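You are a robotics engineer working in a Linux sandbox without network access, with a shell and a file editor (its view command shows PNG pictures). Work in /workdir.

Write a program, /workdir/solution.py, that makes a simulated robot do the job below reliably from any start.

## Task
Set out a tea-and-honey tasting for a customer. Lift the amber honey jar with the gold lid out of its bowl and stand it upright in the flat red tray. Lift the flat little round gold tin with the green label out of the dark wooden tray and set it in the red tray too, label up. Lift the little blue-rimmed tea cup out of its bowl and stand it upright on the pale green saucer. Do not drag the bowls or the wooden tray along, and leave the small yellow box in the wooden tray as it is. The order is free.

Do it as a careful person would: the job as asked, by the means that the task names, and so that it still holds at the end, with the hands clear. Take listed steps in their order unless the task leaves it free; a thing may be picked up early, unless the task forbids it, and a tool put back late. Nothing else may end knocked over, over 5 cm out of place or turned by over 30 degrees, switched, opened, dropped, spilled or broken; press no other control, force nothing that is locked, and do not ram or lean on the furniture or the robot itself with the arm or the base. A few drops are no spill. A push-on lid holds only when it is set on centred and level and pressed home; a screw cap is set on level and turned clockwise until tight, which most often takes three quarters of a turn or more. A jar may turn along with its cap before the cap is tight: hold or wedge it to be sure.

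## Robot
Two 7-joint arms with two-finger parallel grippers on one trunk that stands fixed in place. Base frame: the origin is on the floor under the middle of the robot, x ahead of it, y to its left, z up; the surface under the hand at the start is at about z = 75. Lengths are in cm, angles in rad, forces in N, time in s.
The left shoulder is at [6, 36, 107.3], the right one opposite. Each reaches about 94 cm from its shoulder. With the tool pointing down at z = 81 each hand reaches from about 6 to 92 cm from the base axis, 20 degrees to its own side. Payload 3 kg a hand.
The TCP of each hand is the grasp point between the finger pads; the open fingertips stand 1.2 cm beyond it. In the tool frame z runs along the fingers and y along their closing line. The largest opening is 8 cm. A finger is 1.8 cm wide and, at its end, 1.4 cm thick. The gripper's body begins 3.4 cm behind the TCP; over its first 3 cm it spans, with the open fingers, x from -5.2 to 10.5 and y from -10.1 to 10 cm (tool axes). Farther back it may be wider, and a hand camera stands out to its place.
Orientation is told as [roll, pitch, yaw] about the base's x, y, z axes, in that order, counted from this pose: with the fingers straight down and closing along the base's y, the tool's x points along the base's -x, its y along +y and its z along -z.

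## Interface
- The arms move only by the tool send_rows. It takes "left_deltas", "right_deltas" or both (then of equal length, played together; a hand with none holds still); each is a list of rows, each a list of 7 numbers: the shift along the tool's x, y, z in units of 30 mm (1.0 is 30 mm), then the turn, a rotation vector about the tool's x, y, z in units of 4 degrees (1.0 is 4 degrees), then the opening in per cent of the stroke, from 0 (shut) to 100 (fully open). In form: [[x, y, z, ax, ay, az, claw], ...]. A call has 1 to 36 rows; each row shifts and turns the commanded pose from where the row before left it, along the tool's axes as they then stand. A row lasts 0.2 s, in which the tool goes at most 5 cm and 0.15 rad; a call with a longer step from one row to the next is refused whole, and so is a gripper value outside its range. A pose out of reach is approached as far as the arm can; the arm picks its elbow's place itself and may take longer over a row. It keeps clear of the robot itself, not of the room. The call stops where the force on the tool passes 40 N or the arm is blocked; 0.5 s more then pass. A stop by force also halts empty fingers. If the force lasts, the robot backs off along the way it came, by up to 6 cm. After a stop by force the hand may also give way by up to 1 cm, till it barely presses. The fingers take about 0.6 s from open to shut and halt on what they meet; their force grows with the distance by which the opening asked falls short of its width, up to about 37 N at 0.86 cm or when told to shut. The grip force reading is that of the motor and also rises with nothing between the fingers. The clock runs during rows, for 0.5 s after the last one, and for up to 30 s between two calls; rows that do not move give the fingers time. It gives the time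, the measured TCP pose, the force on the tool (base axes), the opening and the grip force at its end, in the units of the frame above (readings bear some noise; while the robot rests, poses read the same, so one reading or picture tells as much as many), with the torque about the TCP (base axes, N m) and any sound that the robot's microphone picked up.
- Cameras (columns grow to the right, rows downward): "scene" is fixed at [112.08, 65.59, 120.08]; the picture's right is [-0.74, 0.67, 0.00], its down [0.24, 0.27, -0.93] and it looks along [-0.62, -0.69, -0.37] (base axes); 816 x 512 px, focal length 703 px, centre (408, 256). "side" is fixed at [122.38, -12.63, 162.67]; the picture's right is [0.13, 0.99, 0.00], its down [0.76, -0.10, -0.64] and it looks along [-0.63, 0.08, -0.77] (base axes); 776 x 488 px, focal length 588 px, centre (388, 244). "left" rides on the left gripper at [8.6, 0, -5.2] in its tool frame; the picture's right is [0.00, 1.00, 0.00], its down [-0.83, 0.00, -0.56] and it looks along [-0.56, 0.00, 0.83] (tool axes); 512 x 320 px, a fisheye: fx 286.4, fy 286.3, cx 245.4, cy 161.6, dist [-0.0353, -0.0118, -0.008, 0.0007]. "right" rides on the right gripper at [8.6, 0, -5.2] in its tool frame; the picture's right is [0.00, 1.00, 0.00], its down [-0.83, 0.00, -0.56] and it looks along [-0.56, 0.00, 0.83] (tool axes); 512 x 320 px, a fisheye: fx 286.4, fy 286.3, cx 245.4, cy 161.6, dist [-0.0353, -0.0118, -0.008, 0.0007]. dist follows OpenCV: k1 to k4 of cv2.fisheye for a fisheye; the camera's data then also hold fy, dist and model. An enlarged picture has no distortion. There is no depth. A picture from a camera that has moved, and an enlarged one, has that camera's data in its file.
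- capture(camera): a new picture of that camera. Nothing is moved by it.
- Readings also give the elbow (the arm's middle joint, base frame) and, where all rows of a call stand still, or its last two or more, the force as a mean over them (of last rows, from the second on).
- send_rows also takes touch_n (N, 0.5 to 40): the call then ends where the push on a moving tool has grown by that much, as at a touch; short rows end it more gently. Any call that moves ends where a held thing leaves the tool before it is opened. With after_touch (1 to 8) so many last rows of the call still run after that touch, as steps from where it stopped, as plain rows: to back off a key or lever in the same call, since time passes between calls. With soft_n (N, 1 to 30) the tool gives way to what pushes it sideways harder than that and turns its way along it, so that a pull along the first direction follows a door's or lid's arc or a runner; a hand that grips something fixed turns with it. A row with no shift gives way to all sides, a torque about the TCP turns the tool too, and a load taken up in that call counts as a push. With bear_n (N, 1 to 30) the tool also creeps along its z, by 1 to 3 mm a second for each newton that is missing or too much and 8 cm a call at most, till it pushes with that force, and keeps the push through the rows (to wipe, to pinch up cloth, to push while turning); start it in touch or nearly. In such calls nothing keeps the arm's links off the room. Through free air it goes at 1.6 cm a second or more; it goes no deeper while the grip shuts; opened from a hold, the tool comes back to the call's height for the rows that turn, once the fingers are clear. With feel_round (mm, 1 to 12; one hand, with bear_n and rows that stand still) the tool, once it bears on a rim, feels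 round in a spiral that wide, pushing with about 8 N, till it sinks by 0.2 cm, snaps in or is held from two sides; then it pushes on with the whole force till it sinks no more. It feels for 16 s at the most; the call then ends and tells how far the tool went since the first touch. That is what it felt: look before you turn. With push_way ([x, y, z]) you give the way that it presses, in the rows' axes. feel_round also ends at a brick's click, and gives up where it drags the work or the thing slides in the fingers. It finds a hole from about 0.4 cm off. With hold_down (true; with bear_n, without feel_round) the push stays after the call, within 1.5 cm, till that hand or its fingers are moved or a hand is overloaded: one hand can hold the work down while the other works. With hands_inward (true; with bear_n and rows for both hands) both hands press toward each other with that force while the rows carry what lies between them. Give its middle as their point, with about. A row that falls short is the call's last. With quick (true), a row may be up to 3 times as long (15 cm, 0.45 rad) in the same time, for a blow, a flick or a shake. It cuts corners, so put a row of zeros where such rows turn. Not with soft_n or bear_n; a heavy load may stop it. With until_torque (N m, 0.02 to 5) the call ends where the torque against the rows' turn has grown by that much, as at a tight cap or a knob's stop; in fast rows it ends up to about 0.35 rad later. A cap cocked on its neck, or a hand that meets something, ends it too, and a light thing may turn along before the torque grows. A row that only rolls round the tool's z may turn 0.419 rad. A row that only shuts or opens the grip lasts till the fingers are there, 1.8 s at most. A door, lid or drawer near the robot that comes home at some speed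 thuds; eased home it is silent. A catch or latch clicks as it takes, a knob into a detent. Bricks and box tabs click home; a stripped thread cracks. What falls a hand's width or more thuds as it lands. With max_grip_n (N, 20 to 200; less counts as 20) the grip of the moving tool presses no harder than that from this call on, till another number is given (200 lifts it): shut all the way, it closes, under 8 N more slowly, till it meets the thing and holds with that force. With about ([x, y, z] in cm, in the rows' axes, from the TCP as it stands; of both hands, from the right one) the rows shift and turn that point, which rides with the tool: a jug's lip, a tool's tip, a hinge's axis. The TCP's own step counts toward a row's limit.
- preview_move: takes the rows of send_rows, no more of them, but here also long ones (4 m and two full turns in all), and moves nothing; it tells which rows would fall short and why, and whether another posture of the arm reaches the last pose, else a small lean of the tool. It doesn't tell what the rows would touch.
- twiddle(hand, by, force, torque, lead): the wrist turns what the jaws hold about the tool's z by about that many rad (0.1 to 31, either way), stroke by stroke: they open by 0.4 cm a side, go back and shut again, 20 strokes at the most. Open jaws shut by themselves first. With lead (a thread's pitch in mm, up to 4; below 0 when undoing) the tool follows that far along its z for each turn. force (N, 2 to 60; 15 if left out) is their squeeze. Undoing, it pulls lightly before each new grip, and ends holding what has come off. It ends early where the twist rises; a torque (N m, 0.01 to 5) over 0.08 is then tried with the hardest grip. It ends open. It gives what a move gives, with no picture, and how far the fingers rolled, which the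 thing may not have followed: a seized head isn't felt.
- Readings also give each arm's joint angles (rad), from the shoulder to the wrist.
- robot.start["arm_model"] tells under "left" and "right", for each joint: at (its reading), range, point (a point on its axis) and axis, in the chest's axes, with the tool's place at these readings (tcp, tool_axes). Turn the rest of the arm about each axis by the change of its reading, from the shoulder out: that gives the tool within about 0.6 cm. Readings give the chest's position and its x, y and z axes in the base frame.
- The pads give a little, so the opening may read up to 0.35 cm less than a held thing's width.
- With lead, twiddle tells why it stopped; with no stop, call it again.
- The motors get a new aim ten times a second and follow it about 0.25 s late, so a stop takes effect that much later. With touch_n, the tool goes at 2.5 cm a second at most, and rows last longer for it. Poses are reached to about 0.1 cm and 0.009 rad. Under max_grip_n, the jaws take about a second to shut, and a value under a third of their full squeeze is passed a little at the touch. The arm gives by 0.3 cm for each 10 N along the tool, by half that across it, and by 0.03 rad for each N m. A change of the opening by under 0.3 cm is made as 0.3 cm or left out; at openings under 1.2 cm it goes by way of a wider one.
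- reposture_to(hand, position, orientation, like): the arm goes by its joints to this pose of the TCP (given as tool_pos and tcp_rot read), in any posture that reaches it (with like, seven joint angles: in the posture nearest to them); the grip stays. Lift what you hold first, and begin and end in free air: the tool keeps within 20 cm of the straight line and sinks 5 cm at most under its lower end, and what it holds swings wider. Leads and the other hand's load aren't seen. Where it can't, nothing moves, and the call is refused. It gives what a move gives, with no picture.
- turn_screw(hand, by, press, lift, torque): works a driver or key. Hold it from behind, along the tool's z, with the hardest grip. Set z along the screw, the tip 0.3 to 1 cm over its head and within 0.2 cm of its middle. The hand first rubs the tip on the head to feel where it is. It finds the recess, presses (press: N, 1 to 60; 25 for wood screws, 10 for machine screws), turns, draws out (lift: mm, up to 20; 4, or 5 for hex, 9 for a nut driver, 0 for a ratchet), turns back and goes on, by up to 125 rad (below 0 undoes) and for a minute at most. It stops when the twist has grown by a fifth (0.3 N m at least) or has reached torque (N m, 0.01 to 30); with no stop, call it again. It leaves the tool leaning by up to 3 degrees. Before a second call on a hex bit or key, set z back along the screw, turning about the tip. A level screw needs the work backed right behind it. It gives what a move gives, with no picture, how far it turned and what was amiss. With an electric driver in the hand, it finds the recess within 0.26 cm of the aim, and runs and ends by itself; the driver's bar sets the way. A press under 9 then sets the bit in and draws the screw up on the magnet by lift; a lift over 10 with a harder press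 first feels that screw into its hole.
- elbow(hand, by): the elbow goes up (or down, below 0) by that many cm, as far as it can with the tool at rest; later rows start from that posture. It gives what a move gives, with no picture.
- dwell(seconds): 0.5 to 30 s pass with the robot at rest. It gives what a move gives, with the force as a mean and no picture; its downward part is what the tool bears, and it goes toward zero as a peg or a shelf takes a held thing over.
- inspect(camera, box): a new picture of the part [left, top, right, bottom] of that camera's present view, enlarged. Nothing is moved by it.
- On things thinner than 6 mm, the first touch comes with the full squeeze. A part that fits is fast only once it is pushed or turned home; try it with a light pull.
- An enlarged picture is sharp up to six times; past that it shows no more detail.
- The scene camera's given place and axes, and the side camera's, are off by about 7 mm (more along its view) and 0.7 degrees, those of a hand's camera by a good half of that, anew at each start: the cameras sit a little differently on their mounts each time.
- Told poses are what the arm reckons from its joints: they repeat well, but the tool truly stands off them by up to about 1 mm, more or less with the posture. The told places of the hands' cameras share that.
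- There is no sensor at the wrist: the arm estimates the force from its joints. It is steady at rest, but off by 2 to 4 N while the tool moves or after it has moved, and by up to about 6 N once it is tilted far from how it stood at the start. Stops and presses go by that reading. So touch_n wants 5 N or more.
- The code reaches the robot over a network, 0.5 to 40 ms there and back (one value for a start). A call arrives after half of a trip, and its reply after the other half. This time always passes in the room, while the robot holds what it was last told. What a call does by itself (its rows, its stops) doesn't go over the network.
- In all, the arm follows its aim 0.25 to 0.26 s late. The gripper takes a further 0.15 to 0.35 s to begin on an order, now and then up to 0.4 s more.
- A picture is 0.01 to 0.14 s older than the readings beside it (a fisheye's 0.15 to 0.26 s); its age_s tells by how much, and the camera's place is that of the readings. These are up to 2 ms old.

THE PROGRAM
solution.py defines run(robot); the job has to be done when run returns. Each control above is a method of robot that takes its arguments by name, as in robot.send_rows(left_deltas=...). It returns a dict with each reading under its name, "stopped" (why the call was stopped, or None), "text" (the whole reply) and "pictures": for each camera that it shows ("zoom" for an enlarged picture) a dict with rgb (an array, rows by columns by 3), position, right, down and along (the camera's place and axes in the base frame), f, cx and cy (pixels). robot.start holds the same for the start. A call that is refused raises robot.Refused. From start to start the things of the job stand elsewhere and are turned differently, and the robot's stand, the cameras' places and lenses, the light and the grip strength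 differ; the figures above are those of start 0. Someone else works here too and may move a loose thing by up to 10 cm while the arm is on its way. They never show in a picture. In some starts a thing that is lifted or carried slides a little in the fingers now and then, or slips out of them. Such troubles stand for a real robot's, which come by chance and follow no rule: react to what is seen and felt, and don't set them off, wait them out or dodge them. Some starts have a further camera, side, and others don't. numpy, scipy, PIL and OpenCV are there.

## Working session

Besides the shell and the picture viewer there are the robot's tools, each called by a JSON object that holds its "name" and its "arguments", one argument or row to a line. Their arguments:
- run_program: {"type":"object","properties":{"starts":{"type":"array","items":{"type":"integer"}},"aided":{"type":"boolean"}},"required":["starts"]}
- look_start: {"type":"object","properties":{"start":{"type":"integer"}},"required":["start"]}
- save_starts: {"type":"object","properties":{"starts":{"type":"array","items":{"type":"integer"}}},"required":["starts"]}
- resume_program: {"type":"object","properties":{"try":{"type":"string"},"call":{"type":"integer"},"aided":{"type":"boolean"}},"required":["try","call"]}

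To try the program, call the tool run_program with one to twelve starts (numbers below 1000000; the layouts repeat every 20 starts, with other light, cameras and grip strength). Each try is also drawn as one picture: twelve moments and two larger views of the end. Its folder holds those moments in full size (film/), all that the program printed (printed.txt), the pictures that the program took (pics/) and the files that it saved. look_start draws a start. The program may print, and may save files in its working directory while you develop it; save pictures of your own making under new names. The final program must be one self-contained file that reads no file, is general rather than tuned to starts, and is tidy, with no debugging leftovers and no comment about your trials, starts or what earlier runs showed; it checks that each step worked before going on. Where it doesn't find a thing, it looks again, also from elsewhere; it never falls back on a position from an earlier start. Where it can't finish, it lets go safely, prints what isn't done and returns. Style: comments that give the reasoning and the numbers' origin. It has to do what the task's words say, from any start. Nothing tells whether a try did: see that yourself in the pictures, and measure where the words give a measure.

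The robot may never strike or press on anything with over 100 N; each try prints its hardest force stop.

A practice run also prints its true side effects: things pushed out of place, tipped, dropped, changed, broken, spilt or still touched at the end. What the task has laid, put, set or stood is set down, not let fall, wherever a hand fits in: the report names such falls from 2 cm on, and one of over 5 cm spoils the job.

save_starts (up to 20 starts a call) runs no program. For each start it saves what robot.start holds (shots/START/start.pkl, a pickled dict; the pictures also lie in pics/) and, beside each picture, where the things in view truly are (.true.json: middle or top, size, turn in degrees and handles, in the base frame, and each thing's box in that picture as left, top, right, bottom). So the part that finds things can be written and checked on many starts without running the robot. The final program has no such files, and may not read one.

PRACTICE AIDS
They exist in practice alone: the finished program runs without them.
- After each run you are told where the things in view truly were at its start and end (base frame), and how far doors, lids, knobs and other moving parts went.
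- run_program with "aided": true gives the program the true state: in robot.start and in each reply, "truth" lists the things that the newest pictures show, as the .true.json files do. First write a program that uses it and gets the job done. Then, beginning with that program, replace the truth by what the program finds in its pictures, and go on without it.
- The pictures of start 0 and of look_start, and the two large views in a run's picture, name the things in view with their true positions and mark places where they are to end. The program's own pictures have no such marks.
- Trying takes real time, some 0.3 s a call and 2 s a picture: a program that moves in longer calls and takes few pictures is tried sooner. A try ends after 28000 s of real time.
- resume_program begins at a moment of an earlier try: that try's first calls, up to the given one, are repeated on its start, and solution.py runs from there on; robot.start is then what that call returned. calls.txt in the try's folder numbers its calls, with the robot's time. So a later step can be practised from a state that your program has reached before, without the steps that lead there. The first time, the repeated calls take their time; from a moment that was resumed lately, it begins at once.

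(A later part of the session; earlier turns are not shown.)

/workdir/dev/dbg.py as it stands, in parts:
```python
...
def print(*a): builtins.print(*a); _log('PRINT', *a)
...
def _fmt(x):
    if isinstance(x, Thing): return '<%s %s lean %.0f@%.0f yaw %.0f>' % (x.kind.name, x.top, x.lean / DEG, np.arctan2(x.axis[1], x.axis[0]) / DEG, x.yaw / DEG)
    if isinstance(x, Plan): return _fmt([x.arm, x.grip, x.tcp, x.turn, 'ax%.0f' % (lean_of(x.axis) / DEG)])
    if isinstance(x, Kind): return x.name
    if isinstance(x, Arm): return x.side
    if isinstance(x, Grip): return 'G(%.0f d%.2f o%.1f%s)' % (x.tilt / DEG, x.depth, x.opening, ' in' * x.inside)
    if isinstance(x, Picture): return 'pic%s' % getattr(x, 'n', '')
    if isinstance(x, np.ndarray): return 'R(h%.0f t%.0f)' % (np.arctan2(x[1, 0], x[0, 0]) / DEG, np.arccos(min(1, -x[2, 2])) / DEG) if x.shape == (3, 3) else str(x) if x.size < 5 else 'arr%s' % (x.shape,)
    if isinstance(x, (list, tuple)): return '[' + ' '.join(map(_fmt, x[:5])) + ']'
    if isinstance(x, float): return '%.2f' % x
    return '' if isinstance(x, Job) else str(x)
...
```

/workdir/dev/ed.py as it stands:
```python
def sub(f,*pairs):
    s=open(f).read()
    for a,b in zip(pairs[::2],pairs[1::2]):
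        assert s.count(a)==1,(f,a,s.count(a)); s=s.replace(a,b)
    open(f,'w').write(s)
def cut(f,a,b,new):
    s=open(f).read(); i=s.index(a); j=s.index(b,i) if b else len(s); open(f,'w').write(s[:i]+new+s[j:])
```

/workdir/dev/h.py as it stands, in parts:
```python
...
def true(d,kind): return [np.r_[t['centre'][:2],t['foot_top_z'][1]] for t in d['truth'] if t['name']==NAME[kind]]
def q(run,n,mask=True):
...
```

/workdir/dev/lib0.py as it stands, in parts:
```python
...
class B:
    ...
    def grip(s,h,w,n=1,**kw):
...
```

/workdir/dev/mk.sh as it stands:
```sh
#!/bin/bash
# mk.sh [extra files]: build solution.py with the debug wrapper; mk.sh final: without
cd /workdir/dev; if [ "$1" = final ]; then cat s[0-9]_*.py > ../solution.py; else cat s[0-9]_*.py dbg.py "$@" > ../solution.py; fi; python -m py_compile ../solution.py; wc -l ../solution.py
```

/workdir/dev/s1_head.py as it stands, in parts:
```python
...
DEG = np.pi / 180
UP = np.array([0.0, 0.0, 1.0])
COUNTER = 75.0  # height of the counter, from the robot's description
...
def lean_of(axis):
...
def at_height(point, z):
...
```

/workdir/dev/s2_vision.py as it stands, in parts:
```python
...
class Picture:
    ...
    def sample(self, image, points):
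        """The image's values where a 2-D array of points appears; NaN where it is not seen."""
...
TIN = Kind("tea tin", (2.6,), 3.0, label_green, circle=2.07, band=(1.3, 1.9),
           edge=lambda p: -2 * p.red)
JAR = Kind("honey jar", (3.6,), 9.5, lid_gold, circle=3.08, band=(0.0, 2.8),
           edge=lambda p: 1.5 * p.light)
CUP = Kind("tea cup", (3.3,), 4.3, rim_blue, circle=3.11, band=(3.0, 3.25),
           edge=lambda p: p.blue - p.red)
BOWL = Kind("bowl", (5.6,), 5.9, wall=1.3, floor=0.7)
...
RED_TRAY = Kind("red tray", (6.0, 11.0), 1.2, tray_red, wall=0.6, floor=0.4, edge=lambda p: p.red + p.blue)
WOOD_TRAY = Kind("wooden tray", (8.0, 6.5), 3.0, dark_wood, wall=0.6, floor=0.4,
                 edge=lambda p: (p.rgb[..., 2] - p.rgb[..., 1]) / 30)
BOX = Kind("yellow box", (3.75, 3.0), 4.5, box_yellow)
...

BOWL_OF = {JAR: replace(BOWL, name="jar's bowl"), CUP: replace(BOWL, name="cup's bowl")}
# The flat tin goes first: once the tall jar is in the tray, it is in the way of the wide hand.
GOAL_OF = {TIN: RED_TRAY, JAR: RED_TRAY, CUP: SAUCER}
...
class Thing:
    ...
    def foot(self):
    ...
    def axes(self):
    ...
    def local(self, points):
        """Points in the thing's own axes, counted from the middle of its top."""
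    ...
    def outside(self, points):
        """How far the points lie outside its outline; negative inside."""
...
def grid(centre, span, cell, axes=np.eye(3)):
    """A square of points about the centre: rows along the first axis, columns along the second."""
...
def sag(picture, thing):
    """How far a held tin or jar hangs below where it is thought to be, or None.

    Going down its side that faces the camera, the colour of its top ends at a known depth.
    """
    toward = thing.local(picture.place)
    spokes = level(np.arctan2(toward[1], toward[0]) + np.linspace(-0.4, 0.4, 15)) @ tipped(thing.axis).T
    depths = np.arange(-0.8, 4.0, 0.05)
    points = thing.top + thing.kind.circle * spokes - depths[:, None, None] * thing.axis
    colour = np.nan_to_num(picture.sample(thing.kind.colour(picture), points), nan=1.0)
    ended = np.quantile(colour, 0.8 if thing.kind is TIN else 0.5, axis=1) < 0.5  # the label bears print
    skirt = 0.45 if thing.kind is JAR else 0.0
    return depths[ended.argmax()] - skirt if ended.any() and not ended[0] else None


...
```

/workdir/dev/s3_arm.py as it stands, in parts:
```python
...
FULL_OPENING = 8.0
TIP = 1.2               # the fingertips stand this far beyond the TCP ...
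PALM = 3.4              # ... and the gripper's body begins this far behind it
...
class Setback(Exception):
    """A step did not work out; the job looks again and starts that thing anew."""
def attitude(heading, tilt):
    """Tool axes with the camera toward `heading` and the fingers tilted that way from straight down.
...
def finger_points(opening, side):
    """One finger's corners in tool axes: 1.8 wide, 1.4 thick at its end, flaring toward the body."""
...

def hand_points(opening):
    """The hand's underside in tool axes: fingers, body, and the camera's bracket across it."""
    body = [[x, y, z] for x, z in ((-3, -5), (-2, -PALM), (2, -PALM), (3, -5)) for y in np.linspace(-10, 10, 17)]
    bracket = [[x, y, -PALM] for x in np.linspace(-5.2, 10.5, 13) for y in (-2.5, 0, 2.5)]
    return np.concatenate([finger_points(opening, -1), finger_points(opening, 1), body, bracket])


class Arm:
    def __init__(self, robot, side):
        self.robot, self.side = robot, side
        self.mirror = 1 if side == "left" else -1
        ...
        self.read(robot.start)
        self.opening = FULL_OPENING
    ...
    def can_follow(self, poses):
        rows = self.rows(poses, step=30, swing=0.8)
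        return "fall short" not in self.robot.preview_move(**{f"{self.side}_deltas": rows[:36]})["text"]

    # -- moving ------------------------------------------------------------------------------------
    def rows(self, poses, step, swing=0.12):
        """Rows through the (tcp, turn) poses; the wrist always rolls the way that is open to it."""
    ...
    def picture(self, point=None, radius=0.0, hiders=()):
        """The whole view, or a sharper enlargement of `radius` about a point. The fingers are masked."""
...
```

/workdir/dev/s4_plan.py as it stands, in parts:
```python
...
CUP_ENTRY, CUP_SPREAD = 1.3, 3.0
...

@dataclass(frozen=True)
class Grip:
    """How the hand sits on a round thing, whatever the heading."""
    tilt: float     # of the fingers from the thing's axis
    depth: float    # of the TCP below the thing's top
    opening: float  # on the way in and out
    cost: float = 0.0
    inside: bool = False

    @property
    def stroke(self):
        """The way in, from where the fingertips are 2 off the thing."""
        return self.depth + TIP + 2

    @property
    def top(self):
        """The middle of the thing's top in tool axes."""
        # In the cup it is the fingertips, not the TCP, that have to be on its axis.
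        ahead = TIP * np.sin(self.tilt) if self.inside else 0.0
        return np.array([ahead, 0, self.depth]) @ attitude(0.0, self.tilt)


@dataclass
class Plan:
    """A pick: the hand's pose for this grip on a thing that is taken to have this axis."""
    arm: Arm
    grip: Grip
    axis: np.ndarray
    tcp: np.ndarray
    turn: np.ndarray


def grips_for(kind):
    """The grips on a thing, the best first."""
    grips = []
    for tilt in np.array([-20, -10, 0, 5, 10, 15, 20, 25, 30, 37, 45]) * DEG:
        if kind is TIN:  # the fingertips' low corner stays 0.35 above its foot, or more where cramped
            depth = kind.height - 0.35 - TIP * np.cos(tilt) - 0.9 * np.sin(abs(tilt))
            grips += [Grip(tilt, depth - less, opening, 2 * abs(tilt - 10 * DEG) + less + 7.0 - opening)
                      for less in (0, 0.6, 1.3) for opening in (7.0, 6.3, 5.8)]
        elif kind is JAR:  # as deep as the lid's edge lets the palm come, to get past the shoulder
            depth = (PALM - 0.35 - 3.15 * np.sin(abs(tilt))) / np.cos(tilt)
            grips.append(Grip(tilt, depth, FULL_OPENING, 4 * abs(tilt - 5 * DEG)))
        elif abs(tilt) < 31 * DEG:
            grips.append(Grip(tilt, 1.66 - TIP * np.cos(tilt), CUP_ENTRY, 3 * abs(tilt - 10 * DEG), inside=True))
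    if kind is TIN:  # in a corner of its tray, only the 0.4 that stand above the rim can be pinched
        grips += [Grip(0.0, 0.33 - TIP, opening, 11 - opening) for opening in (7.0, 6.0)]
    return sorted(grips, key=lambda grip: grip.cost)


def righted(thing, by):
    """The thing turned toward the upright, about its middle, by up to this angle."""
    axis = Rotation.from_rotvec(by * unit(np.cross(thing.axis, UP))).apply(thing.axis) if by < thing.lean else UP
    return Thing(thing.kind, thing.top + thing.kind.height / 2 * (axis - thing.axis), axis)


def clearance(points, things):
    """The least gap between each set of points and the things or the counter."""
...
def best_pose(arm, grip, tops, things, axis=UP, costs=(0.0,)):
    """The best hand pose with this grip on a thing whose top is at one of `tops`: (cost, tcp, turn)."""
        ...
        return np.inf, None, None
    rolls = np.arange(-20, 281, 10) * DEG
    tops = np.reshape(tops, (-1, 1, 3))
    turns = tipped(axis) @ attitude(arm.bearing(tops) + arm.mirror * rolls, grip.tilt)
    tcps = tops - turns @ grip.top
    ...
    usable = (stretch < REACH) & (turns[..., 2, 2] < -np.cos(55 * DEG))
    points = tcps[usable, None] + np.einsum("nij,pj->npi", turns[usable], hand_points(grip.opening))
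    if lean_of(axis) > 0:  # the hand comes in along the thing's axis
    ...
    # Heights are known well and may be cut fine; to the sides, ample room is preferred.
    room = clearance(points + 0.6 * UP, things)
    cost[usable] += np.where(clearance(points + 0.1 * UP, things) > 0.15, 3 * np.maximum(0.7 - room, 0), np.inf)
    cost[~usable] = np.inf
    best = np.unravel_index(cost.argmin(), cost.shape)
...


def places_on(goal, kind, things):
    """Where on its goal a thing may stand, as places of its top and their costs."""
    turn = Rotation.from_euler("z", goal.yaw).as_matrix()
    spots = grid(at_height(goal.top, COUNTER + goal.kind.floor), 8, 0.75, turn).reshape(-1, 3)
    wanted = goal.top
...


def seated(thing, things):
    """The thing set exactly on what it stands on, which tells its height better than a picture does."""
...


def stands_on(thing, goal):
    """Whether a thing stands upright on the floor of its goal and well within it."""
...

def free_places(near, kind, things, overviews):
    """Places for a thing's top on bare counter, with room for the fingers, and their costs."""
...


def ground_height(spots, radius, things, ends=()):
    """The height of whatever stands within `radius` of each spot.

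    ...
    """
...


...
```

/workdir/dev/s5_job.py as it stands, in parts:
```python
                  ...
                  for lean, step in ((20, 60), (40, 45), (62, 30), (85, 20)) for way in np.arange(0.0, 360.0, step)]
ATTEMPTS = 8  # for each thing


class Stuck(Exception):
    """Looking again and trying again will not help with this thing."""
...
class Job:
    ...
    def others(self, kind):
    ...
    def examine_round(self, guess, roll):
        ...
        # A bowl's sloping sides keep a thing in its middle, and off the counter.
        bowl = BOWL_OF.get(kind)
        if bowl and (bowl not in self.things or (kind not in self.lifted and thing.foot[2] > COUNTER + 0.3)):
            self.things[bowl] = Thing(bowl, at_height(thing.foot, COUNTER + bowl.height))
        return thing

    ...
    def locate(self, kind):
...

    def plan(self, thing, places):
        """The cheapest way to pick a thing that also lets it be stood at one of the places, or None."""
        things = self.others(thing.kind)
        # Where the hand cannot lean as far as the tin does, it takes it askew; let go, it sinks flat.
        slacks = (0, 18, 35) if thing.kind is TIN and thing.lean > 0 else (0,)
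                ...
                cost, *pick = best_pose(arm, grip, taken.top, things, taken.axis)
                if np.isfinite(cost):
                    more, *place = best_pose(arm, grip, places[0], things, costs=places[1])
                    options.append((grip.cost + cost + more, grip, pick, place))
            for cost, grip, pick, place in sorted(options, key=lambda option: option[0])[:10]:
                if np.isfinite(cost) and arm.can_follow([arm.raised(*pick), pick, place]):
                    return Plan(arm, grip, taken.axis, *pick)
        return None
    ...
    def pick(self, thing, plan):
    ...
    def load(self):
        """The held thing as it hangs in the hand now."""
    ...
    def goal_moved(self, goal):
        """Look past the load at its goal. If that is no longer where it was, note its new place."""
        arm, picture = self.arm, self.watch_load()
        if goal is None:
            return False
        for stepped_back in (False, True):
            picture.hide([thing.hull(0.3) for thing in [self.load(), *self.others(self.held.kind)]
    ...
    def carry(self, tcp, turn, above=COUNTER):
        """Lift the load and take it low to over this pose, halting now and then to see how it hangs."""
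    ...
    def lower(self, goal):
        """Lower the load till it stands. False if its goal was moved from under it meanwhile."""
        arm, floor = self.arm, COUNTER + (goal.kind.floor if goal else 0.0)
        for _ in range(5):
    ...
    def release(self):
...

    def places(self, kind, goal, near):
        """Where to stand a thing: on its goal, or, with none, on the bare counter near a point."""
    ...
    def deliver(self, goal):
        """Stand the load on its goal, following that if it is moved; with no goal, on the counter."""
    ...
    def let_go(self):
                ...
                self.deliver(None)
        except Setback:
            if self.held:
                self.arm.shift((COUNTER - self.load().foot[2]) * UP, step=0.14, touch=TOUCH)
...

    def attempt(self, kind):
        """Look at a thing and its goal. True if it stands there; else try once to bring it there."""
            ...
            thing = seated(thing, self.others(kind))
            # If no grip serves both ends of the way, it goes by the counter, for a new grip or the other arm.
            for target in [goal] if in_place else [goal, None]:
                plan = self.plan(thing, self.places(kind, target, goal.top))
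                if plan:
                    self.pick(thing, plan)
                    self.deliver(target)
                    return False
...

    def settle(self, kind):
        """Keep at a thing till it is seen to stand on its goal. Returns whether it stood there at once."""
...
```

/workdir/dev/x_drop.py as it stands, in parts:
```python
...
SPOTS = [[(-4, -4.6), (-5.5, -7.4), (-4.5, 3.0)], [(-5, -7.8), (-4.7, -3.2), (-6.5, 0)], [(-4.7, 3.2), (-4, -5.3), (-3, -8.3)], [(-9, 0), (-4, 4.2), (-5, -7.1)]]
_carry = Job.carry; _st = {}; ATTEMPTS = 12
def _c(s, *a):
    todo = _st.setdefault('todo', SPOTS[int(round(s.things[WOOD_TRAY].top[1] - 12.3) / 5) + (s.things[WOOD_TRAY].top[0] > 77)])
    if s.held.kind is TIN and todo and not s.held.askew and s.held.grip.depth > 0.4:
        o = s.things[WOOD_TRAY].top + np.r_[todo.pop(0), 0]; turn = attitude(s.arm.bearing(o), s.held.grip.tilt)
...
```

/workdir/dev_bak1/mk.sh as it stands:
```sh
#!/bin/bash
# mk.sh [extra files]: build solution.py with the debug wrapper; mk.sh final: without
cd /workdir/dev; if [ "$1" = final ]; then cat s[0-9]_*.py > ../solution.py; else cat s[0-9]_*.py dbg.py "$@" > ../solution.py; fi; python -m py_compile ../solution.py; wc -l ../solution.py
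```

```bash
cd /workdir/dev; python - <<'E'
from ed import *
cut('s4_plan.py','@dataclass(frozen=True)\nclass Grip','@dataclass\nclass Plan','''@dataclass(frozen=True)
class Grip:
    """How the hand sits on a round thing, whatever the heading."""
    tilt: float         # of the fingers from the thing's axis
    depth: float        # of the TCP below the thing's top
    opening: float      # on the way in and out ...
    width: float        # ... and on the thing
    cost: float
    ahead: float = 0.0  # from the TCP to the thing's axis

    @property
    def inside(self):
        return self.width > self.opening

    @property
    def stroke(self):
        """The way in, from where the fingertips are 2 off the thing."""
        return self.depth + TIP + 2

    @property
    def top(self):
        """The middle of the thing's top in tool axes."""
        return np.array([self.ahead, 0, self.depth]) @ attitude(0.0, self.tilt)

    @property
    def points(self):
        """The room that the hand needs. The fingers' travel counts, lest they clamp a wall as well."""
        return np.concatenate([body_points()] + [finger_points(opening, side)
                                                 for opening in (self.opening, self.width) for side in (-1, 1)])


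''')
cut('s4_plan.py','def grips_for','def righted','''def grips_for(kind):
    """The grips on a thing, the best first."""
    grips, width = [], 2 * kind.radius
    for tilt in np.array([-20, -10, 0, 5, 10, 15, 20, 25, 30, 37, 45]) * DEG:
        if kind is TIN:  # the fingertips' low corner stays 0.35 above its foot, or more where cramped
            depth = kind.height - 0.35 - TIP * np.cos(tilt) - 0.9 * np.sin(abs(tilt))
            grips += [Grip(tilt, depth - less, opening, width, 2 * abs(tilt - 10 * DEG) + less + 7.0 - opening)
                      for less in (0, 0.6, 1.3) for opening in (7.0, 6.3, 5.8)]
        elif kind is JAR:  # as deep as the lid's edge lets the palm come, to get past the shoulder
            depth = (PALM - 0.35 - 3.15 * np.sin(abs(tilt))) / np.cos(tilt)
            grips.append(Grip(tilt, depth, FULL_OPENING, width, 4 * abs(tilt - 5 * DEG)))
        elif abs(tilt) < 31 * DEG:  # in the cup it is the fingertips that have to be on its axis
            grips.append(Grip(tilt, 1.66 - TIP * np.cos(tilt), CUP_ENTRY, CUP_SPREAD, 3 * abs(tilt - 10 * DEG),
                              TIP * np.sin(tilt)))
    if kind is TIN:
        # In a corner of its tray the fingers only fit in beside its middle. The pads' edges then
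        # bear on it up to 25 degrees off a diameter, which their friction allows.
        for edge, side in product((0.0, 0.5, 0.8, 1.1), (-1, 1)):
            chord = 2 * np.sqrt(kind.radius ** 2 - edge ** 2)
            grips.append(Grip(0.0, 0.8, chord + 0.7, chord, 1.5 + edge, side * (0.9 + edge)))
    return sorted(grips, key=lambda grip: grip.cost)


''')
sub('s4_plan.py','hand_points(grip.opening)','grip.points','rolls = np.arange(-20, 281, 10) * DEG\n    tops = np.reshape(tops, (-1, 1, 3))','tops = np.reshape(tops, (-1, 1, 3))\n    rolls = np.arange(-20, 281, 4 if len(tops) == 1 else 10) * DEG')
cut('s3_arm.py','def hand_points','class Arm','''def body_points():
    """The underside of the gripper's body, and of the camera's bracket across it, in tool axes."""
    body = [[x, y, z] for x, z in ((-3, -5), (-2, -PALM), (2, -PALM), (3, -5)) for y in np.linspace(-10, 10, 17)]
    bracket = [[x, y, -PALM] for x in np.linspace(-5.2, 10.5, 13) for y in (-2.5, 0, 2.5)]
    return np.array(body + bracket)


''')
sub('dbg.py',"' in' * x.inside)","' a%.1f' % x.ahead)")
E
cat > t10.py <<'E'
# offline planning for the tin anywhere in its tray
from h import *
st=int(sys.argv[1])
class R:
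    start=pickle.load(open(f'/workdir/shots/{st}/start.pkl','rb'))
    def preview_move(s,**k): return {'text':''}
import json
tr={}
for f in glob.glob(f'/workdir/shots/{st}/pics/*.true.json')+glob.glob(f'/workdir/shots/{st}/*.true.json'):
    d=json.load(open(f))
    for t in (d if isinstance(d,list) else d['things']): tr[t['name']]=t
o=np.r_[tr['honey jar']['centre'][:2],0]-[74,34.3,0]; print(st,o.round(1))
j=Job(R())
def T(k,x,y,z,yaw=0): j.things[k]=Thing(k,np.array([x,y,z])+o,yaw=yaw)
T(JAR,74,34.3,86.4);T(BOWL_OF[JAR],74,34.3,80.9);T(WOOD_TRAY,74,17.3,78);T(BOX,77.3,17.3,79.9);T(RED_TRAY,74,-5,76.2);T(CUP,71,-25.7,80);T(BOWL_OF[CUP],71,-25.7,80.9)
for x,y in [(-4,0),(-4.8,0),(-3.1,0),(-4.8,-1.5),(-4.8,-2.4),(-4.8,-3.3),(-4,-3.3),(-3.1,-3.3),(-4,-2.2),(-3.1,-2.2),(-4.8,2.4),(-4.8,3.3),(-4,3.3),(-3.1,3.3),(-4,2.2),(-3.1,2.2)]:
    T(TIN,74+x,17.3+y,78.4); out=[]
    t0=time.time()
    for pl in (j.places(TIN,j.things[RED_TRAY],None),(np.array([[70,17.3,78.4]])+o,np.zeros(1))):
        p=j.plan(j.things[TIN],pl)
        if p:
            g=p.grip; c=clearance((p.tcp+g.points@p.turn.T+.1*UP)[None],j.others(TIN))[0]
            out.append('%s t%.0f d%.2f o%.1f a%.1f h%.0f c%.2f'%(p.arm.side[0],g.tilt/DEG,g.depth,g.opening,g.ahead,np.arctan2(p.turn[1,0],p.turn[0,0])/DEG,c))
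        else: out.append('None')
    print((x,y),' | '.join(out),'%.1fs'%(time.time()-t0))
E
ls ../shots ../shots/8; python t10.py 8; python t10.py 3
```

```text
../shots:
0
1
10
11
12
13
14
15
16
17
18
19
2
3
4
5
6
7
8
9

../shots/8:
pics
start.pkl
8 [ 0.  -4.9  0. ]
(-4, 0) l t25 d1.18 o7.0 a0.0 h-16 c0.23 | l t10 d1.31 o7.0 a0.0 h-16 c0.41 0.4s
(-4.8, 0) l t25 d1.18 o7.0 a0.0 h-8 c0.25 | l t10 d1.31 o7.0 a0.0 h-8 c0.41 0.4s
(-3.1, 0) l t25 d1.18 o7.0 a0.0 h-8 c0.26 | l t10 d1.31 o7.0 a0.0 h-12 c0.41 0.4s
(-4.8, -1.5) l t45 d-0.13 o7.0 a0.0 h30 c0.29 | l t0 d0.80 o5.9 a-0.9 h26 c0.55 2.6s
(-4.8, -2.4) l t45 d-0.13 o5.8 a0.0 h38 c0.17 | l t0 d0.80 o5.8 a-1.4 h38 c0.40 2.2s
(-4.8, -3.3) None | l t0 d0.80 o5.4 a-2.0 h45 c0.39 3.0s
(-4, -3.3) None | l t0 d0.80 o5.8 a-1.4 h49 c0.20 2.9s
(-3.1, -3.3) l t45 d-0.13 o7.0 a0.0 h57 c0.17 | l t0 d0.80 o5.9 a-0.9 h57 c0.18 2.9s
(-4, -2.2) l t45 d-0.13 o6.3 a0.0 h42 c0.29 | l t0 d0.80 o5.9 a-0.9 h38 c0.31 2.9s
(-3.1, -2.2) l t30 d-0.14 o6.3 a0.0 h42 c0.19 | l t0 d1.45 o5.8 a0.0 h50 c0.18 2.7s
(-4.8, 2.4) None | l t0 d0.80 o5.6 a-1.7 h-35 c0.52 2.6s
(-4.8, 3.3) None | l t0 d0.80 o5.6 a1.7 h134 c0.17 2.6s
(-4, 3.3) None | l t0 d0.80 o5.8 a1.4 h130 c0.23 2.5s
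(-3.1, 3.3) l t-20 d-0.09 o5.8 a0.0 h115 c0.24 | l t0 d0.80 o5.9 a0.9 h123 c0.19 2.3s
(-4, 2.2) l t-20 d-0.09 o5.8 a0.0 h138 c0.20 | l t0 d0.80 o5.9 a-0.9 h-38 c0.33 2.2s
(-3.1, 2.2) l t-20 d-0.09 o5.8 a0.0 h138 c0.20 | l t0 d0.80 o5.8 a-1.4 h-30 c0.25 2.3s
3 [5. 5. 0.]
(-4, 0) l t25 d1.18 o7.0 a0.0 h-7 c0.27 | l t10 d1.31 o7.0 a0.0 h-7 c0.41 0.3s
(-4.8, 0) l t25 d1.18 o7.0 a0.0 h-7 c0.26 | l t10 d1.31 o7.0 a0.0 h-7 c0.41 0.3s
(-3.1, 0) l t25 d1.18 o7.0 a0.0 h-7 c0.27 | l t10 d1.31 o7.0 a0.0 h-7 c0.41 0.3s
(-4.8, -1.5) l t37 d-0.15 o5.8 a0.0 h27 c0.51 | l t0 d0.80 o5.9 a-0.9 h27 c0.58 2.6s
(-4.8, -2.4) l t0 d0.80 o5.6 a-1.7 h35 c0.52 | l t0 d0.80 o5.6 a-1.7 h35 c0.52 2.1s
(-4.8, -3.3) l t0 d0.80 o5.4 a-2.0 h46 c0.36 | l t0 d0.80 o5.6 a-1.7 h46 c0.15 2.1s
(-4, -3.3) l t0 d0.80 o5.8 a-1.4 h50 c0.21 | l t0 d0.80 o5.8 a-1.4 h50 c0.21 2.1s
(-3.1, -3.3) l t45 d-0.13 o7.0 a0.0 h58 c0.23 | l t0 d0.80 o5.8 a-1.4 h50 c0.16 3.0s
(-4, -2.2) l t45 d-0.13 o7.0 a0.0 h43 c0.25 | l t0 d0.80 o5.9 a-0.9 h39 c0.36 2.9s
(-3.1, -2.2) l t25 d-0.12 o6.3 a0.0 h43 c0.19 | l t0 d0.80 o5.9 a-0.9 h35 c0.19 2.9s
(-4.8, 2.4) l t0 d0.80 o5.6 a1.7 h143 c0.51 | l t0 d0.80 o5.4 a-2.0 h-29 c0.29 2.2s
(-4.8, 3.3) l t0 d0.80 o5.4 a2.0 h135 c0.41 | l t0 d0.80 o5.6 a1.7 h135 c0.19 2.2s
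(-4, 3.3) l t0 d0.80 o5.8 a1.4 h131 c0.16 | l t0 d0.80 o5.8 a1.4 h131 c0.16 2.2s
(-3.1, 3.3) l t0 d0.80 o5.8 a1.4 h132 c0.16 | l t0 d0.80 o5.9 a0.9 h124 c0.22 2.3s
(-4, 2.2) l t0 d0.80 o5.8 a1.4 h151 c0.21 | l t0 d0.80 o5.8 a-1.4 h-29 c0.21 2.2s
(-3.1, 2.2) l t0 d0.80 o5.8 a1.4 h31 c0.15 | l t0 d0.80 o5.8 a-1.4 h-29 c0.24 2.3s
```

```bash
cd /workdir/dev; grep -n "pic [0-9]" ../runs/017_start28/log.txt | head -8; cat > t11.py <<'E'
from h import *
run=sys.argv[1]; o=np.array([float(sys.argv[2]),float(sys.argv[3]),0])
ov=[q(run,n) for n in (3,6)]
things=[]
def T(k,x,y,z,yaw=0): things.append(Thing(k,np.array([x,y,z])+o,yaw=yaw))
T(JAR,74,34.3,86.4);T(BOWL_OF[JAR],74,34.3,80.9);T(WOOD_TRAY,74,17.3,78);T(BOX,77.3,17.3,79.9);T(RED_TRAY,74,-5,76.2);T(CUP,71,-25.7,80);T(BOWL_OF[CUP],71,-25.7,80.9)
G=grid(np.array([80,0,75.]),70,.2)[150:-150]
ims=[np.nan_to_num(p.sample(p.rgb,G)) for p in ov]
im=np.where((G[...,1:2]>-10),ims[0],ims[1]).clip(0,255).astype(np.uint8).copy()
for k in (TIN,):
    s,c=free_places(things[4].top,k,things,ov); print(k.name,len(s),s[:5])
    for p in s: cv2.circle(im,(int((p[1]-G[0,0,1])/.2),int((p[0]-G[0,0,0])/.2)),2,(255,0,255),-1)
cv2.imwrite('v1.png',cv2.resize(im[::-1,::-1,::-1],None,fx=1.5,fy=1.5))
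E
python t11.py 017_start28 0 -5
```

```text
12:    pic 1 zoom
15:    pic 2 
16:    pic 3 
19:    pic 4 zoom
22:    pic 5 
23:    pic 6 
27:    pic 7 zoom
35:    pic 8 
tea tin 41 [[ 86.  -10.   78. ]
 [ 86.  -11.5  78. ]
 [ 86.   -8.5  78. ]
 [ 86.  -13.   78. ]
 [ 86.   -7.   78. ]]
```

View /workdir/dev/v1.png

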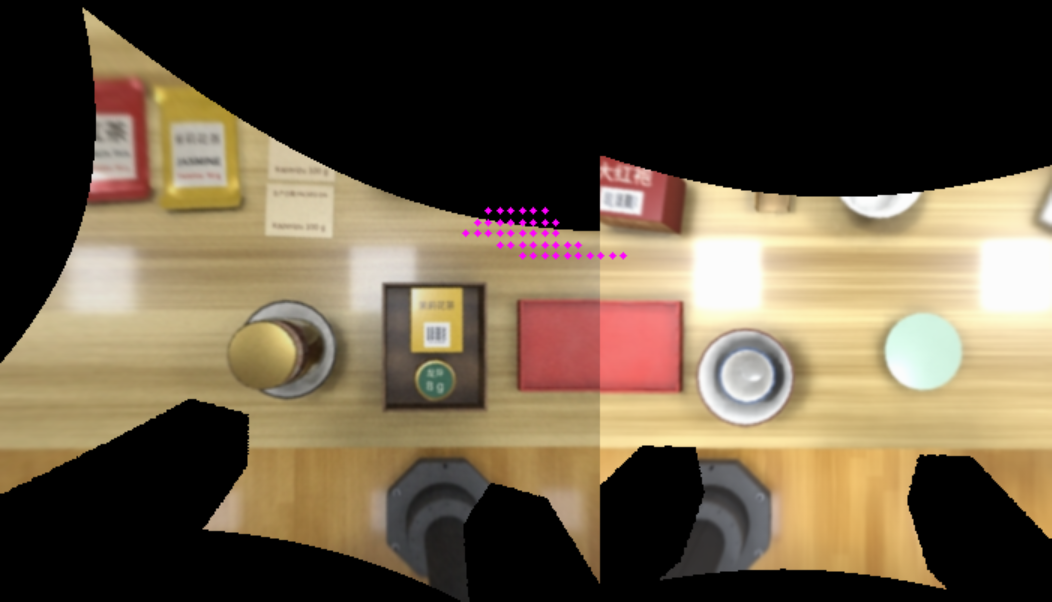

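```bash
cd /workdir/dev; cp -r /workdir/dev /workdir/dev_bak2; python - <<'E'
from ed import *
sub('s2_vision.py','''BOWL_OF = {JAR: replace(BOWL, name="jar's bowl"), CUP: replace(BOWL, name="cup's bowl")}''',
 '''HOME_OF = {TIN: WOOD_TRAY, JAR: replace(BOWL, name="jar's bowl"), CUP: replace(BOWL, name="cup's bowl")}''',
 '''    toward = thing.local(picture.place)
''','''    toward = thing.local(picture.place)
    if np.hypot(toward[0], toward[1]) - thing.kind.circle < 0.3 * toward[2]:
        return None  # too steep a view to show that side
''')
cut('s4_plan.py','def free_places','def ground_height','')
sub('s4_plan.py','def seated(','''def place_in(home, kind, things):
    """The roomiest place for a thing in the bowl or tray that it came from, told in the same way."""
    spots = grid(at_height(home.top, COUNTER + home.kind.floor), 6, 0.2).reshape(-1, 3)
    room = np.min([-home.outside(spots) - home.kind.wall]
                  + [other.outside(spots) for other in things if other.kind is BOX], 0)
    best = (room - 0.1 * np.linalg.norm(spots - home.top, axis=1)).argmax()
    return spots[[best]] + kind.height * UP, np.zeros(1)


def seated(''',
'''    room = clearance(points + 0.6 * UP, things)
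    cost[usable] += np.where(clearance(points + 0.1 * UP, things) > 0.15, 3 * np.maximum(0.7 - room, 0), np.inf)
''','''    room, least = clearance(points + 0.6 * UP, things), clearance(points + 0.1 * UP, things)
    cost[usable] += 3 * np.maximum(0.7 - room, 0)
    # As a last resort, a fit within the error of the measures is tried: the hand goes in by touch.
    cost[usable] += np.where(least > -0.15, 30 * np.maximum(0.17 - least, 0), np.inf)
''',
'''def places_on(goal, kind, things):
    """Where on its goal a thing may stand, as places of its top and their costs."""
    turn = Rotation.from_euler("z", goal.yaw).as_matrix()
''','''def places_on(goal, kind, things):
    """Where on its goal a thing may stand, as places of its top and their costs."""
    turn = goal.axes
''')
sub('s5_job.py','''        bowl = BOWL_OF.get(kind)
        if bowl and (bowl not in self.things or (kind not in self.lifted and thing.foot[2] > COUNTER + 0.3)):
''','''        bowl, in_bowl = HOME_OF[kind], kind not in self.lifted and thing.foot[2] > COUNTER + 0.3
        if kind is not TIN and (in_bowl or bowl not in self.things):
''',
'''    def plan(self, thing, places):
        """The cheapest way to pick a thing that also lets it be stood at one of the places, or None."""
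        things = self.others(thing.kind)
''','''    def places(self, kind, target):
        return (places_on if target.kind is GOAL_OF[kind] else place_in)(target, kind, self.others(kind))

    def plan(self, thing, target, limit):
        """The cheapest pick under this cost that also lets the thing be stood on the target, or None."""
        things, (tops, costs) = self.others(thing.kind), self.places(thing.kind, target)
''',
'''                if np.isfinite(cost):
                    more, *place = best_pose(arm, grip, places[0], things, costs=places[1])
''','''                if grip.cost + cost < limit:
                    more, *place = best_pose(arm, grip, tops, things, costs=costs)
''',
'''        if goal is None:
            return False
''','''        if goal.kind is not GOAL_OF[self.held.kind]:
            return False
''',
'(goal.kind.floor if goal else 0.0)','goal.kind.floor',
'''            # If no grip serves both ends of the way, it goes by the counter, for a new grip or the other arm.
            for target in [goal] if in_place else [goal, None]:
                plan = self.plan(thing, self.places(kind, target, goal.top))
''','''            # What can only be had by an awkward grip is first stood where it came from, for a better one.
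            ways = [(goal, AWKWARD), (self.things[HOME_OF[kind]], np.inf), (goal, np.inf)]
            for target, limit in ways[-1:] if in_place else ways:
                plan = self.plan(thing, target, limit)
''',
'ATTEMPTS = 8  # for each thing\n','ATTEMPTS = 8   # for each thing\nAWKWARD = 3.5  # the cost of a pick by the very fingertips, or with next to no room\n')
cut('s5_job.py','    def places(self, kind, goal, near)','        except Setback:\n            if self.held:','''    def deliver(self, onto):
        """Stand the load on or in this kind of thing, following that if it is moved."""
        kind = self.held.kind
        for _ in range(6):
            target = self.things[onto]
            tops, costs = self.places(kind, target)
            cost, tcp, turn = best_pose(self.arm, self.held.grip, tops, self.others(kind), costs=costs)
            if np.isinf(cost):
                break
            self.carry(tcp, turn)
            if not self.goal_moved(target) and self.lower(target):
                return self.release()
        raise Setback(f"there is no place for the {kind.name} within reach")

    def let_go(self):
        """Get rid of a load safely: back where it came from, or failing that on whatever is beneath it."""
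        try:
            if self.held:
                self.deliver(HOME_OF[self.held.kind])
''')
sub('s5_job.py','self.deliver(target)','self.deliver(target.kind)')
sub('s3_arm.py','''        return "fall short" not in self.robot.preview_move(**{f"{self.side}_deltas": rows[:36]})["text"]
''','''        text = self.robot.preview_move(**{f"{self.side}_deltas": rows[:36]})["text"]
        return "fall short" not in text or "other arm" in text  # that one will be out of the way by then
''')
sub('t10.py','''    for pl in (j.places(TIN,j.things[RED_TRAY],None),(np.array([[70,17.3,78.4]])+o,np.zeros(1))):
        p=j.plan(j.things[TIN],pl)''','''    for pl in ((j.things[RED_TRAY],AWKWARD),(j.things[WOOD_TRAY],np.inf)):
        p=j.plan(j.things[TIN],*pl)''',"c%.2f'%","c%.2f $%.1f'%","/DEG,c))","/DEG,c,g.cost+best_pose(p.arm,g,j.things[TIN].top,j.others(TIN))[0]))")
E
python t10.py 8; python t10.py 3; grep -h "^plan" ../runs/01[456]*/log.txt | grep -v "tea tin" | awk '{print $2,$3,$12,$13,$14,$15,$16}' | sort | uniq -c | head -30
```

```text
8 [ 0.  -4.9  0. ]
3 [5. 5. 0.]
      5 <honey jar -> [left G(10 d2.54 o8.0)
      1 <honey jar [left G(10 d2.54 o8.0) [73.05
      1 <honey jar [left G(10 d2.54 o8.0) [73.91
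      1 <honey jar [left G(10 d2.54 o8.0) [74.06
      1 <honey jar [left G(10 d2.54 o8.0) [74.11
      4 <honey jar [left G(10 d2.54 o8.0) [74.84
      4 <honey jar [left G(10 d2.54 o8.0) [74.85
      5 <honey jar [left G(10 d2.54 o8.0) [74.86
      2 <honey jar [left G(10 d2.54 o8.0) [74.87
      2 <honey jar [left G(10 d2.54 o8.0) [74.88
      1 <honey jar [left G(10 d2.54 o8.0) [74.9
      1 <honey jar [left G(10 d2.54 o8.0) [79.14
      1 <honey jar [left G(10 d2.54 o8.0) [79.2
      1 <honey jar [left G(15 d2.31 o8.0) [79.25
      1 <honey jar [left G(5 d2.79 o8.0) [73.92
      1 <honey jar [left G(5 d2.79 o8.0) [73.93
      1 <honey jar [left G(5 d2.79 o8.0) [73.97
      2 <honey jar [left G(5 d2.79 o8.0) [73.98
      1 <honey jar [left G(5 d2.79 o8.0) [74.02
      1 <honey jar [left G(5 d2.79 o8.0) [74.03
      1 <honey jar [left G(5 d2.79 o8.0) [74.06
      1 <honey jar [left G(5 d2.79 o8.0) [74.2
      1 <honey jar [left G(5 d2.79 o8.0) [74.86
      1 <honey jar [left G(5 d2.79 o8.0) [74.89
      2 <tea cup -> None (0.0s)  
      3 <tea cup -> [right G(-10 d0.48 o1.3
      1 <tea cup -> [right G(10 d0.48 o1.3
     12 <tea cup 0> -> None (0.1s) 
      1 <tea cup 0> -> [right G(-10 d0.48
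     15 <tea cup 0> -> [right G(10 d0.48Traceback (most recent call last):
  File "/workdir/dev/t10.py", line 15, in <module>
    T(JAR,74,34.3,86.4);T(BOWL_OF[JAR],74,34.3,80.9);T(WOOD_TRAY,74,17.3,78);T(BOX,77.3,17.3,79.9);T(RED_TRAY,74,-5,76.2);T(CUP,71,-25.7,80);T(BOWL_OF[CUP],71,-25.7,80.9)
                          ^^^^^^^
NameError: name 'BOWL_OF' is not defined. Did you mean: 'GOAL_OF'?
Traceback (most recent call last):
  File "/workdir/dev/t10.py", line 15, in <module>
    T(JAR,74,34.3,86.4);T(BOWL_OF[JAR],74,34.3,80.9);T(WOOD_TRAY,74,17.3,78);T(BOX,77.3,17.3,79.9);T(RED_TRAY,74,-5,76.2);T(CUP,71,-25.7,80);T(BOWL_OF[CUP],71,-25.7,80.9)
                          ^^^^^^^
NameError: name 'BOWL_OF' is not defined. Did you mean: 'GOAL_OF'?
```

```bash
cd /workdir/dev; sed -i 's/BOWL_OF/HOME_OF/g' t10.py t11.py x_drop.py; python - <<'E'
from ed import *
cut('s5_job.py','    def attempt(self, kind):','    def settle(','''    def choose(self, thing, goal):
        """The plan to take a thing to its goal. A cramped tin is first stood clear, for a better grip."""
        ways = [(goal, np.inf)]
        if thing.kind is TIN and not stands_on(thing, goal):
            home = self.things[WOOD_TRAY]
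            if np.linalg.norm(self.places(TIN, home)[0] - thing.top) > 0.7:
                ways = [(goal, AWKWARD), (home, np.inf)] + ways
        return next(filter(None, (self.plan(thing, *way) for way in ways)), None)

    def attempt(self, kind):
        """Look at a thing and its goal. True if it stands there; else try once to bring it there."""
        self.done.discard(kind)
        goal = self.locate(GOAL_OF[kind])
        thing = self.locate(kind)
        in_place = stands_on(thing, goal)
        if not in_place or kind in self.dropped:
            if goal.kind is RED_TRAY:
                self.locate(WOOD_TRAY)  # it is around the tin, and under the jar's way
            thing = seated(thing, self.others(kind))
            plan = self.choose(thing, goal)
            if plan:
                self.pick(thing, plan)
                self.deliver(plan.onto)
                return False
        if not in_place:
            raise Stuck(f"no grip fits the {kind.name}")
        self.done.add(kind)
        return True

''')
sub('s5_job.py','Plan(arm, grip, taken.axis, *pick)','Plan(arm, grip, taken.axis, *pick, target.kind)')
sub('s4_plan.py','''    """A pick: the hand's pose for this grip on a thing that is taken to have this axis."""''','''    """The hand's pose for this grip on a thing that is taken to have this axis, and where that is to go."""''','    turn: np.ndarray\n\n\ndef grips_for','    turn: np.ndarray\n    onto: Kind\n\n\ndef grips_for')
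sub('dbg.py',"lean_of(x.axis) / DEG)])","lean_of(x.axis) / DEG) + ' ' + x.onto.name])")
E
python t10.py 8; python t10.py 3
```

```text
8 [ 0.  -4.9  0. ]
(-4, 0) l t25 d1.18 o7.0 a0.0 h-16 c0.23 $0.5 | l t10 d1.31 o7.0 a0.0 h-16 c0.41 $0.0 0.4s
(-4.8, 0) l t25 d1.18 o7.0 a0.0 h-8 c0.25 $0.6 | l t10 d1.31 o7.0 a0.0 h-8 c0.41 $0.1 0.4s
(-3.1, 0) l t25 d1.18 o7.0 a0.0 h-8 c0.26 $0.6 | l t10 d1.31 o7.0 a0.0 h-12 c0.41 $0.0 0.4s
(-4.8, -1.5) None | l t0 d0.80 o5.9 a-0.9 h26 c0.55 $2.4 2.9s
(-4.8, -2.4) None | l t0 d0.80 o5.8 a-1.4 h38 c0.40 $3.4 3.0s
(-4.8, -3.3) None | l t0 d0.80 o5.4 a-2.0 h45 c0.39 $4.1 3.1s
(-4, -3.3) None | l t0 d0.80 o5.8 a-1.4 h49 c0.20 $4.1 3.1s
(-3.1, -3.3) None | l t0 d0.80 o5.9 a-0.9 h57 c0.18 $3.7 3.4s
(-4, -2.2) None | l t0 d0.80 o5.9 a-0.9 h38 c0.31 $3.2 3.5s
(-3.1, -2.2) None | l t0 d1.45 o5.8 a0.0 h50 c0.18 $3.7 3.6s
(-4.8, 2.4) None | l t0 d0.80 o5.6 a-1.7 h-35 c0.52 $3.0 2.7s
(-4.8, 3.3) None | l t0 d0.80 o5.6 a1.7 h134 c0.17 $5.4 2.8s
(-4, 3.3) None | l t0 d0.80 o5.8 a1.4 h130 c0.23 $4.7 2.6s
(-3.1, 3.3) None | l t0 d0.80 o5.9 a0.9 h123 c0.19 $4.2 2.8s
(-4, 2.2) None | l t0 d0.80 o5.9 a-0.9 h-38 c0.33 $2.8 2.9s
(-3.1, 2.2) None | l t0 d0.80 o5.8 a-1.4 h-30 c0.25 $3.5 3.1s
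3 [5. 5. 0.]
(-4, 0) l t25 d1.18 o7.0 a0.0 h-7 c0.27 $0.5 | l t10 d1.31 o7.0 a0.0 h-7 c0.41 $0.0 0.3s
(-4.8, 0) l t25 d1.18 o7.0 a0.0 h-7 c0.26 $0.5 | l t10 d1.31 o7.0 a0.0 h-7 c0.41 $0.0 0.3s
(-3.1, 0) l t25 d1.18 o7.0 a0.0 h-7 c0.27 $0.5 | l t10 d1.31 o7.0 a0.0 h-7 c0.41 $0.0 0.3s
(-4.8, -1.5) l t0 d0.80 o5.8 a-1.4 h23 c0.70 $2.3 | l t0 d0.80 o5.9 a-0.9 h27 c0.58 $2.2 2.2s
(-4.8, -2.4) l t0 d0.80 o5.6 a-1.7 h35 c0.52 $3.2 | l t0 d0.80 o5.6 a-1.7 h35 c0.52 $3.2 2.4s
(-4.8, -3.3) None | l t0 d0.80 o5.4 a-2.0 h46 c0.36 $4.1 2.4s
(-4, -3.3) None | l t0 d0.80 o5.8 a-1.4 h50 c0.21 $4.0 2.5s
(-3.1, -3.3) None | l t45 d-0.13 o7.0 a0.0 h58 c0.23 $4.5 2.9s
(-4, -2.2) None | l t0 d0.80 o5.9 a-0.9 h39 c0.36 $3.0 2.8s
(-3.1, -2.2) None | l t0 d0.80 o5.9 a-0.9 h35 c0.19 $3.5 3.1s
(-4.8, 2.4) l t0 d0.80 o5.4 a-2.0 h-29 c0.29 $3.4 | l t0 d0.80 o5.4 a-2.0 h-29 c0.29 $3.4 2.3s
(-4.8, 3.3) None | l t0 d0.80 o5.6 a1.7 h135 c0.19 $5.0 2.5s
(-4, 3.3) None | l t0 d0.80 o5.8 a1.4 h131 c0.16 $5.0 2.5s
(-3.1, 3.3) None | l t0 d0.80 o5.9 a0.9 h124 c0.22 $4.1 2.6s
(-4, 2.2) None | l t0 d0.80 o5.8 a-1.4 h-29 c0.21 $3.6 2.7s
(-3.1, 2.2) None | l t0 d0.80 o5.8 a-1.4 h-29 c0.24 $3.6 2.9s
```

```bash
cd /workdir/dev; python - <<'E'
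from ed import *
sub('s5_job.py','AWKWARD = 3.5','AWKWARD = 2.0')
cut('x_drop.py','SPOTS = ','_carry = ','SPOTS = [[(-4.7,-3.2), (-4.7,3.2), (-3.3,-3.2)], [(-3.3,3.2), (-4,-4.6), (-4.7,2.3)], [(-4.7,3.2), (-4,-5.3), (-3,-8.3)], [(-4,-3.2), (-4,4.2), (-5,-7.1)]]\n')
sub('x_drop.py','s.held.grip.depth > 0.4','s.things[WOOD_TRAY].outside(a[0]) > 0')
E
./mk.sh x_drop.py
```

```text
1304 ../solution.py
```

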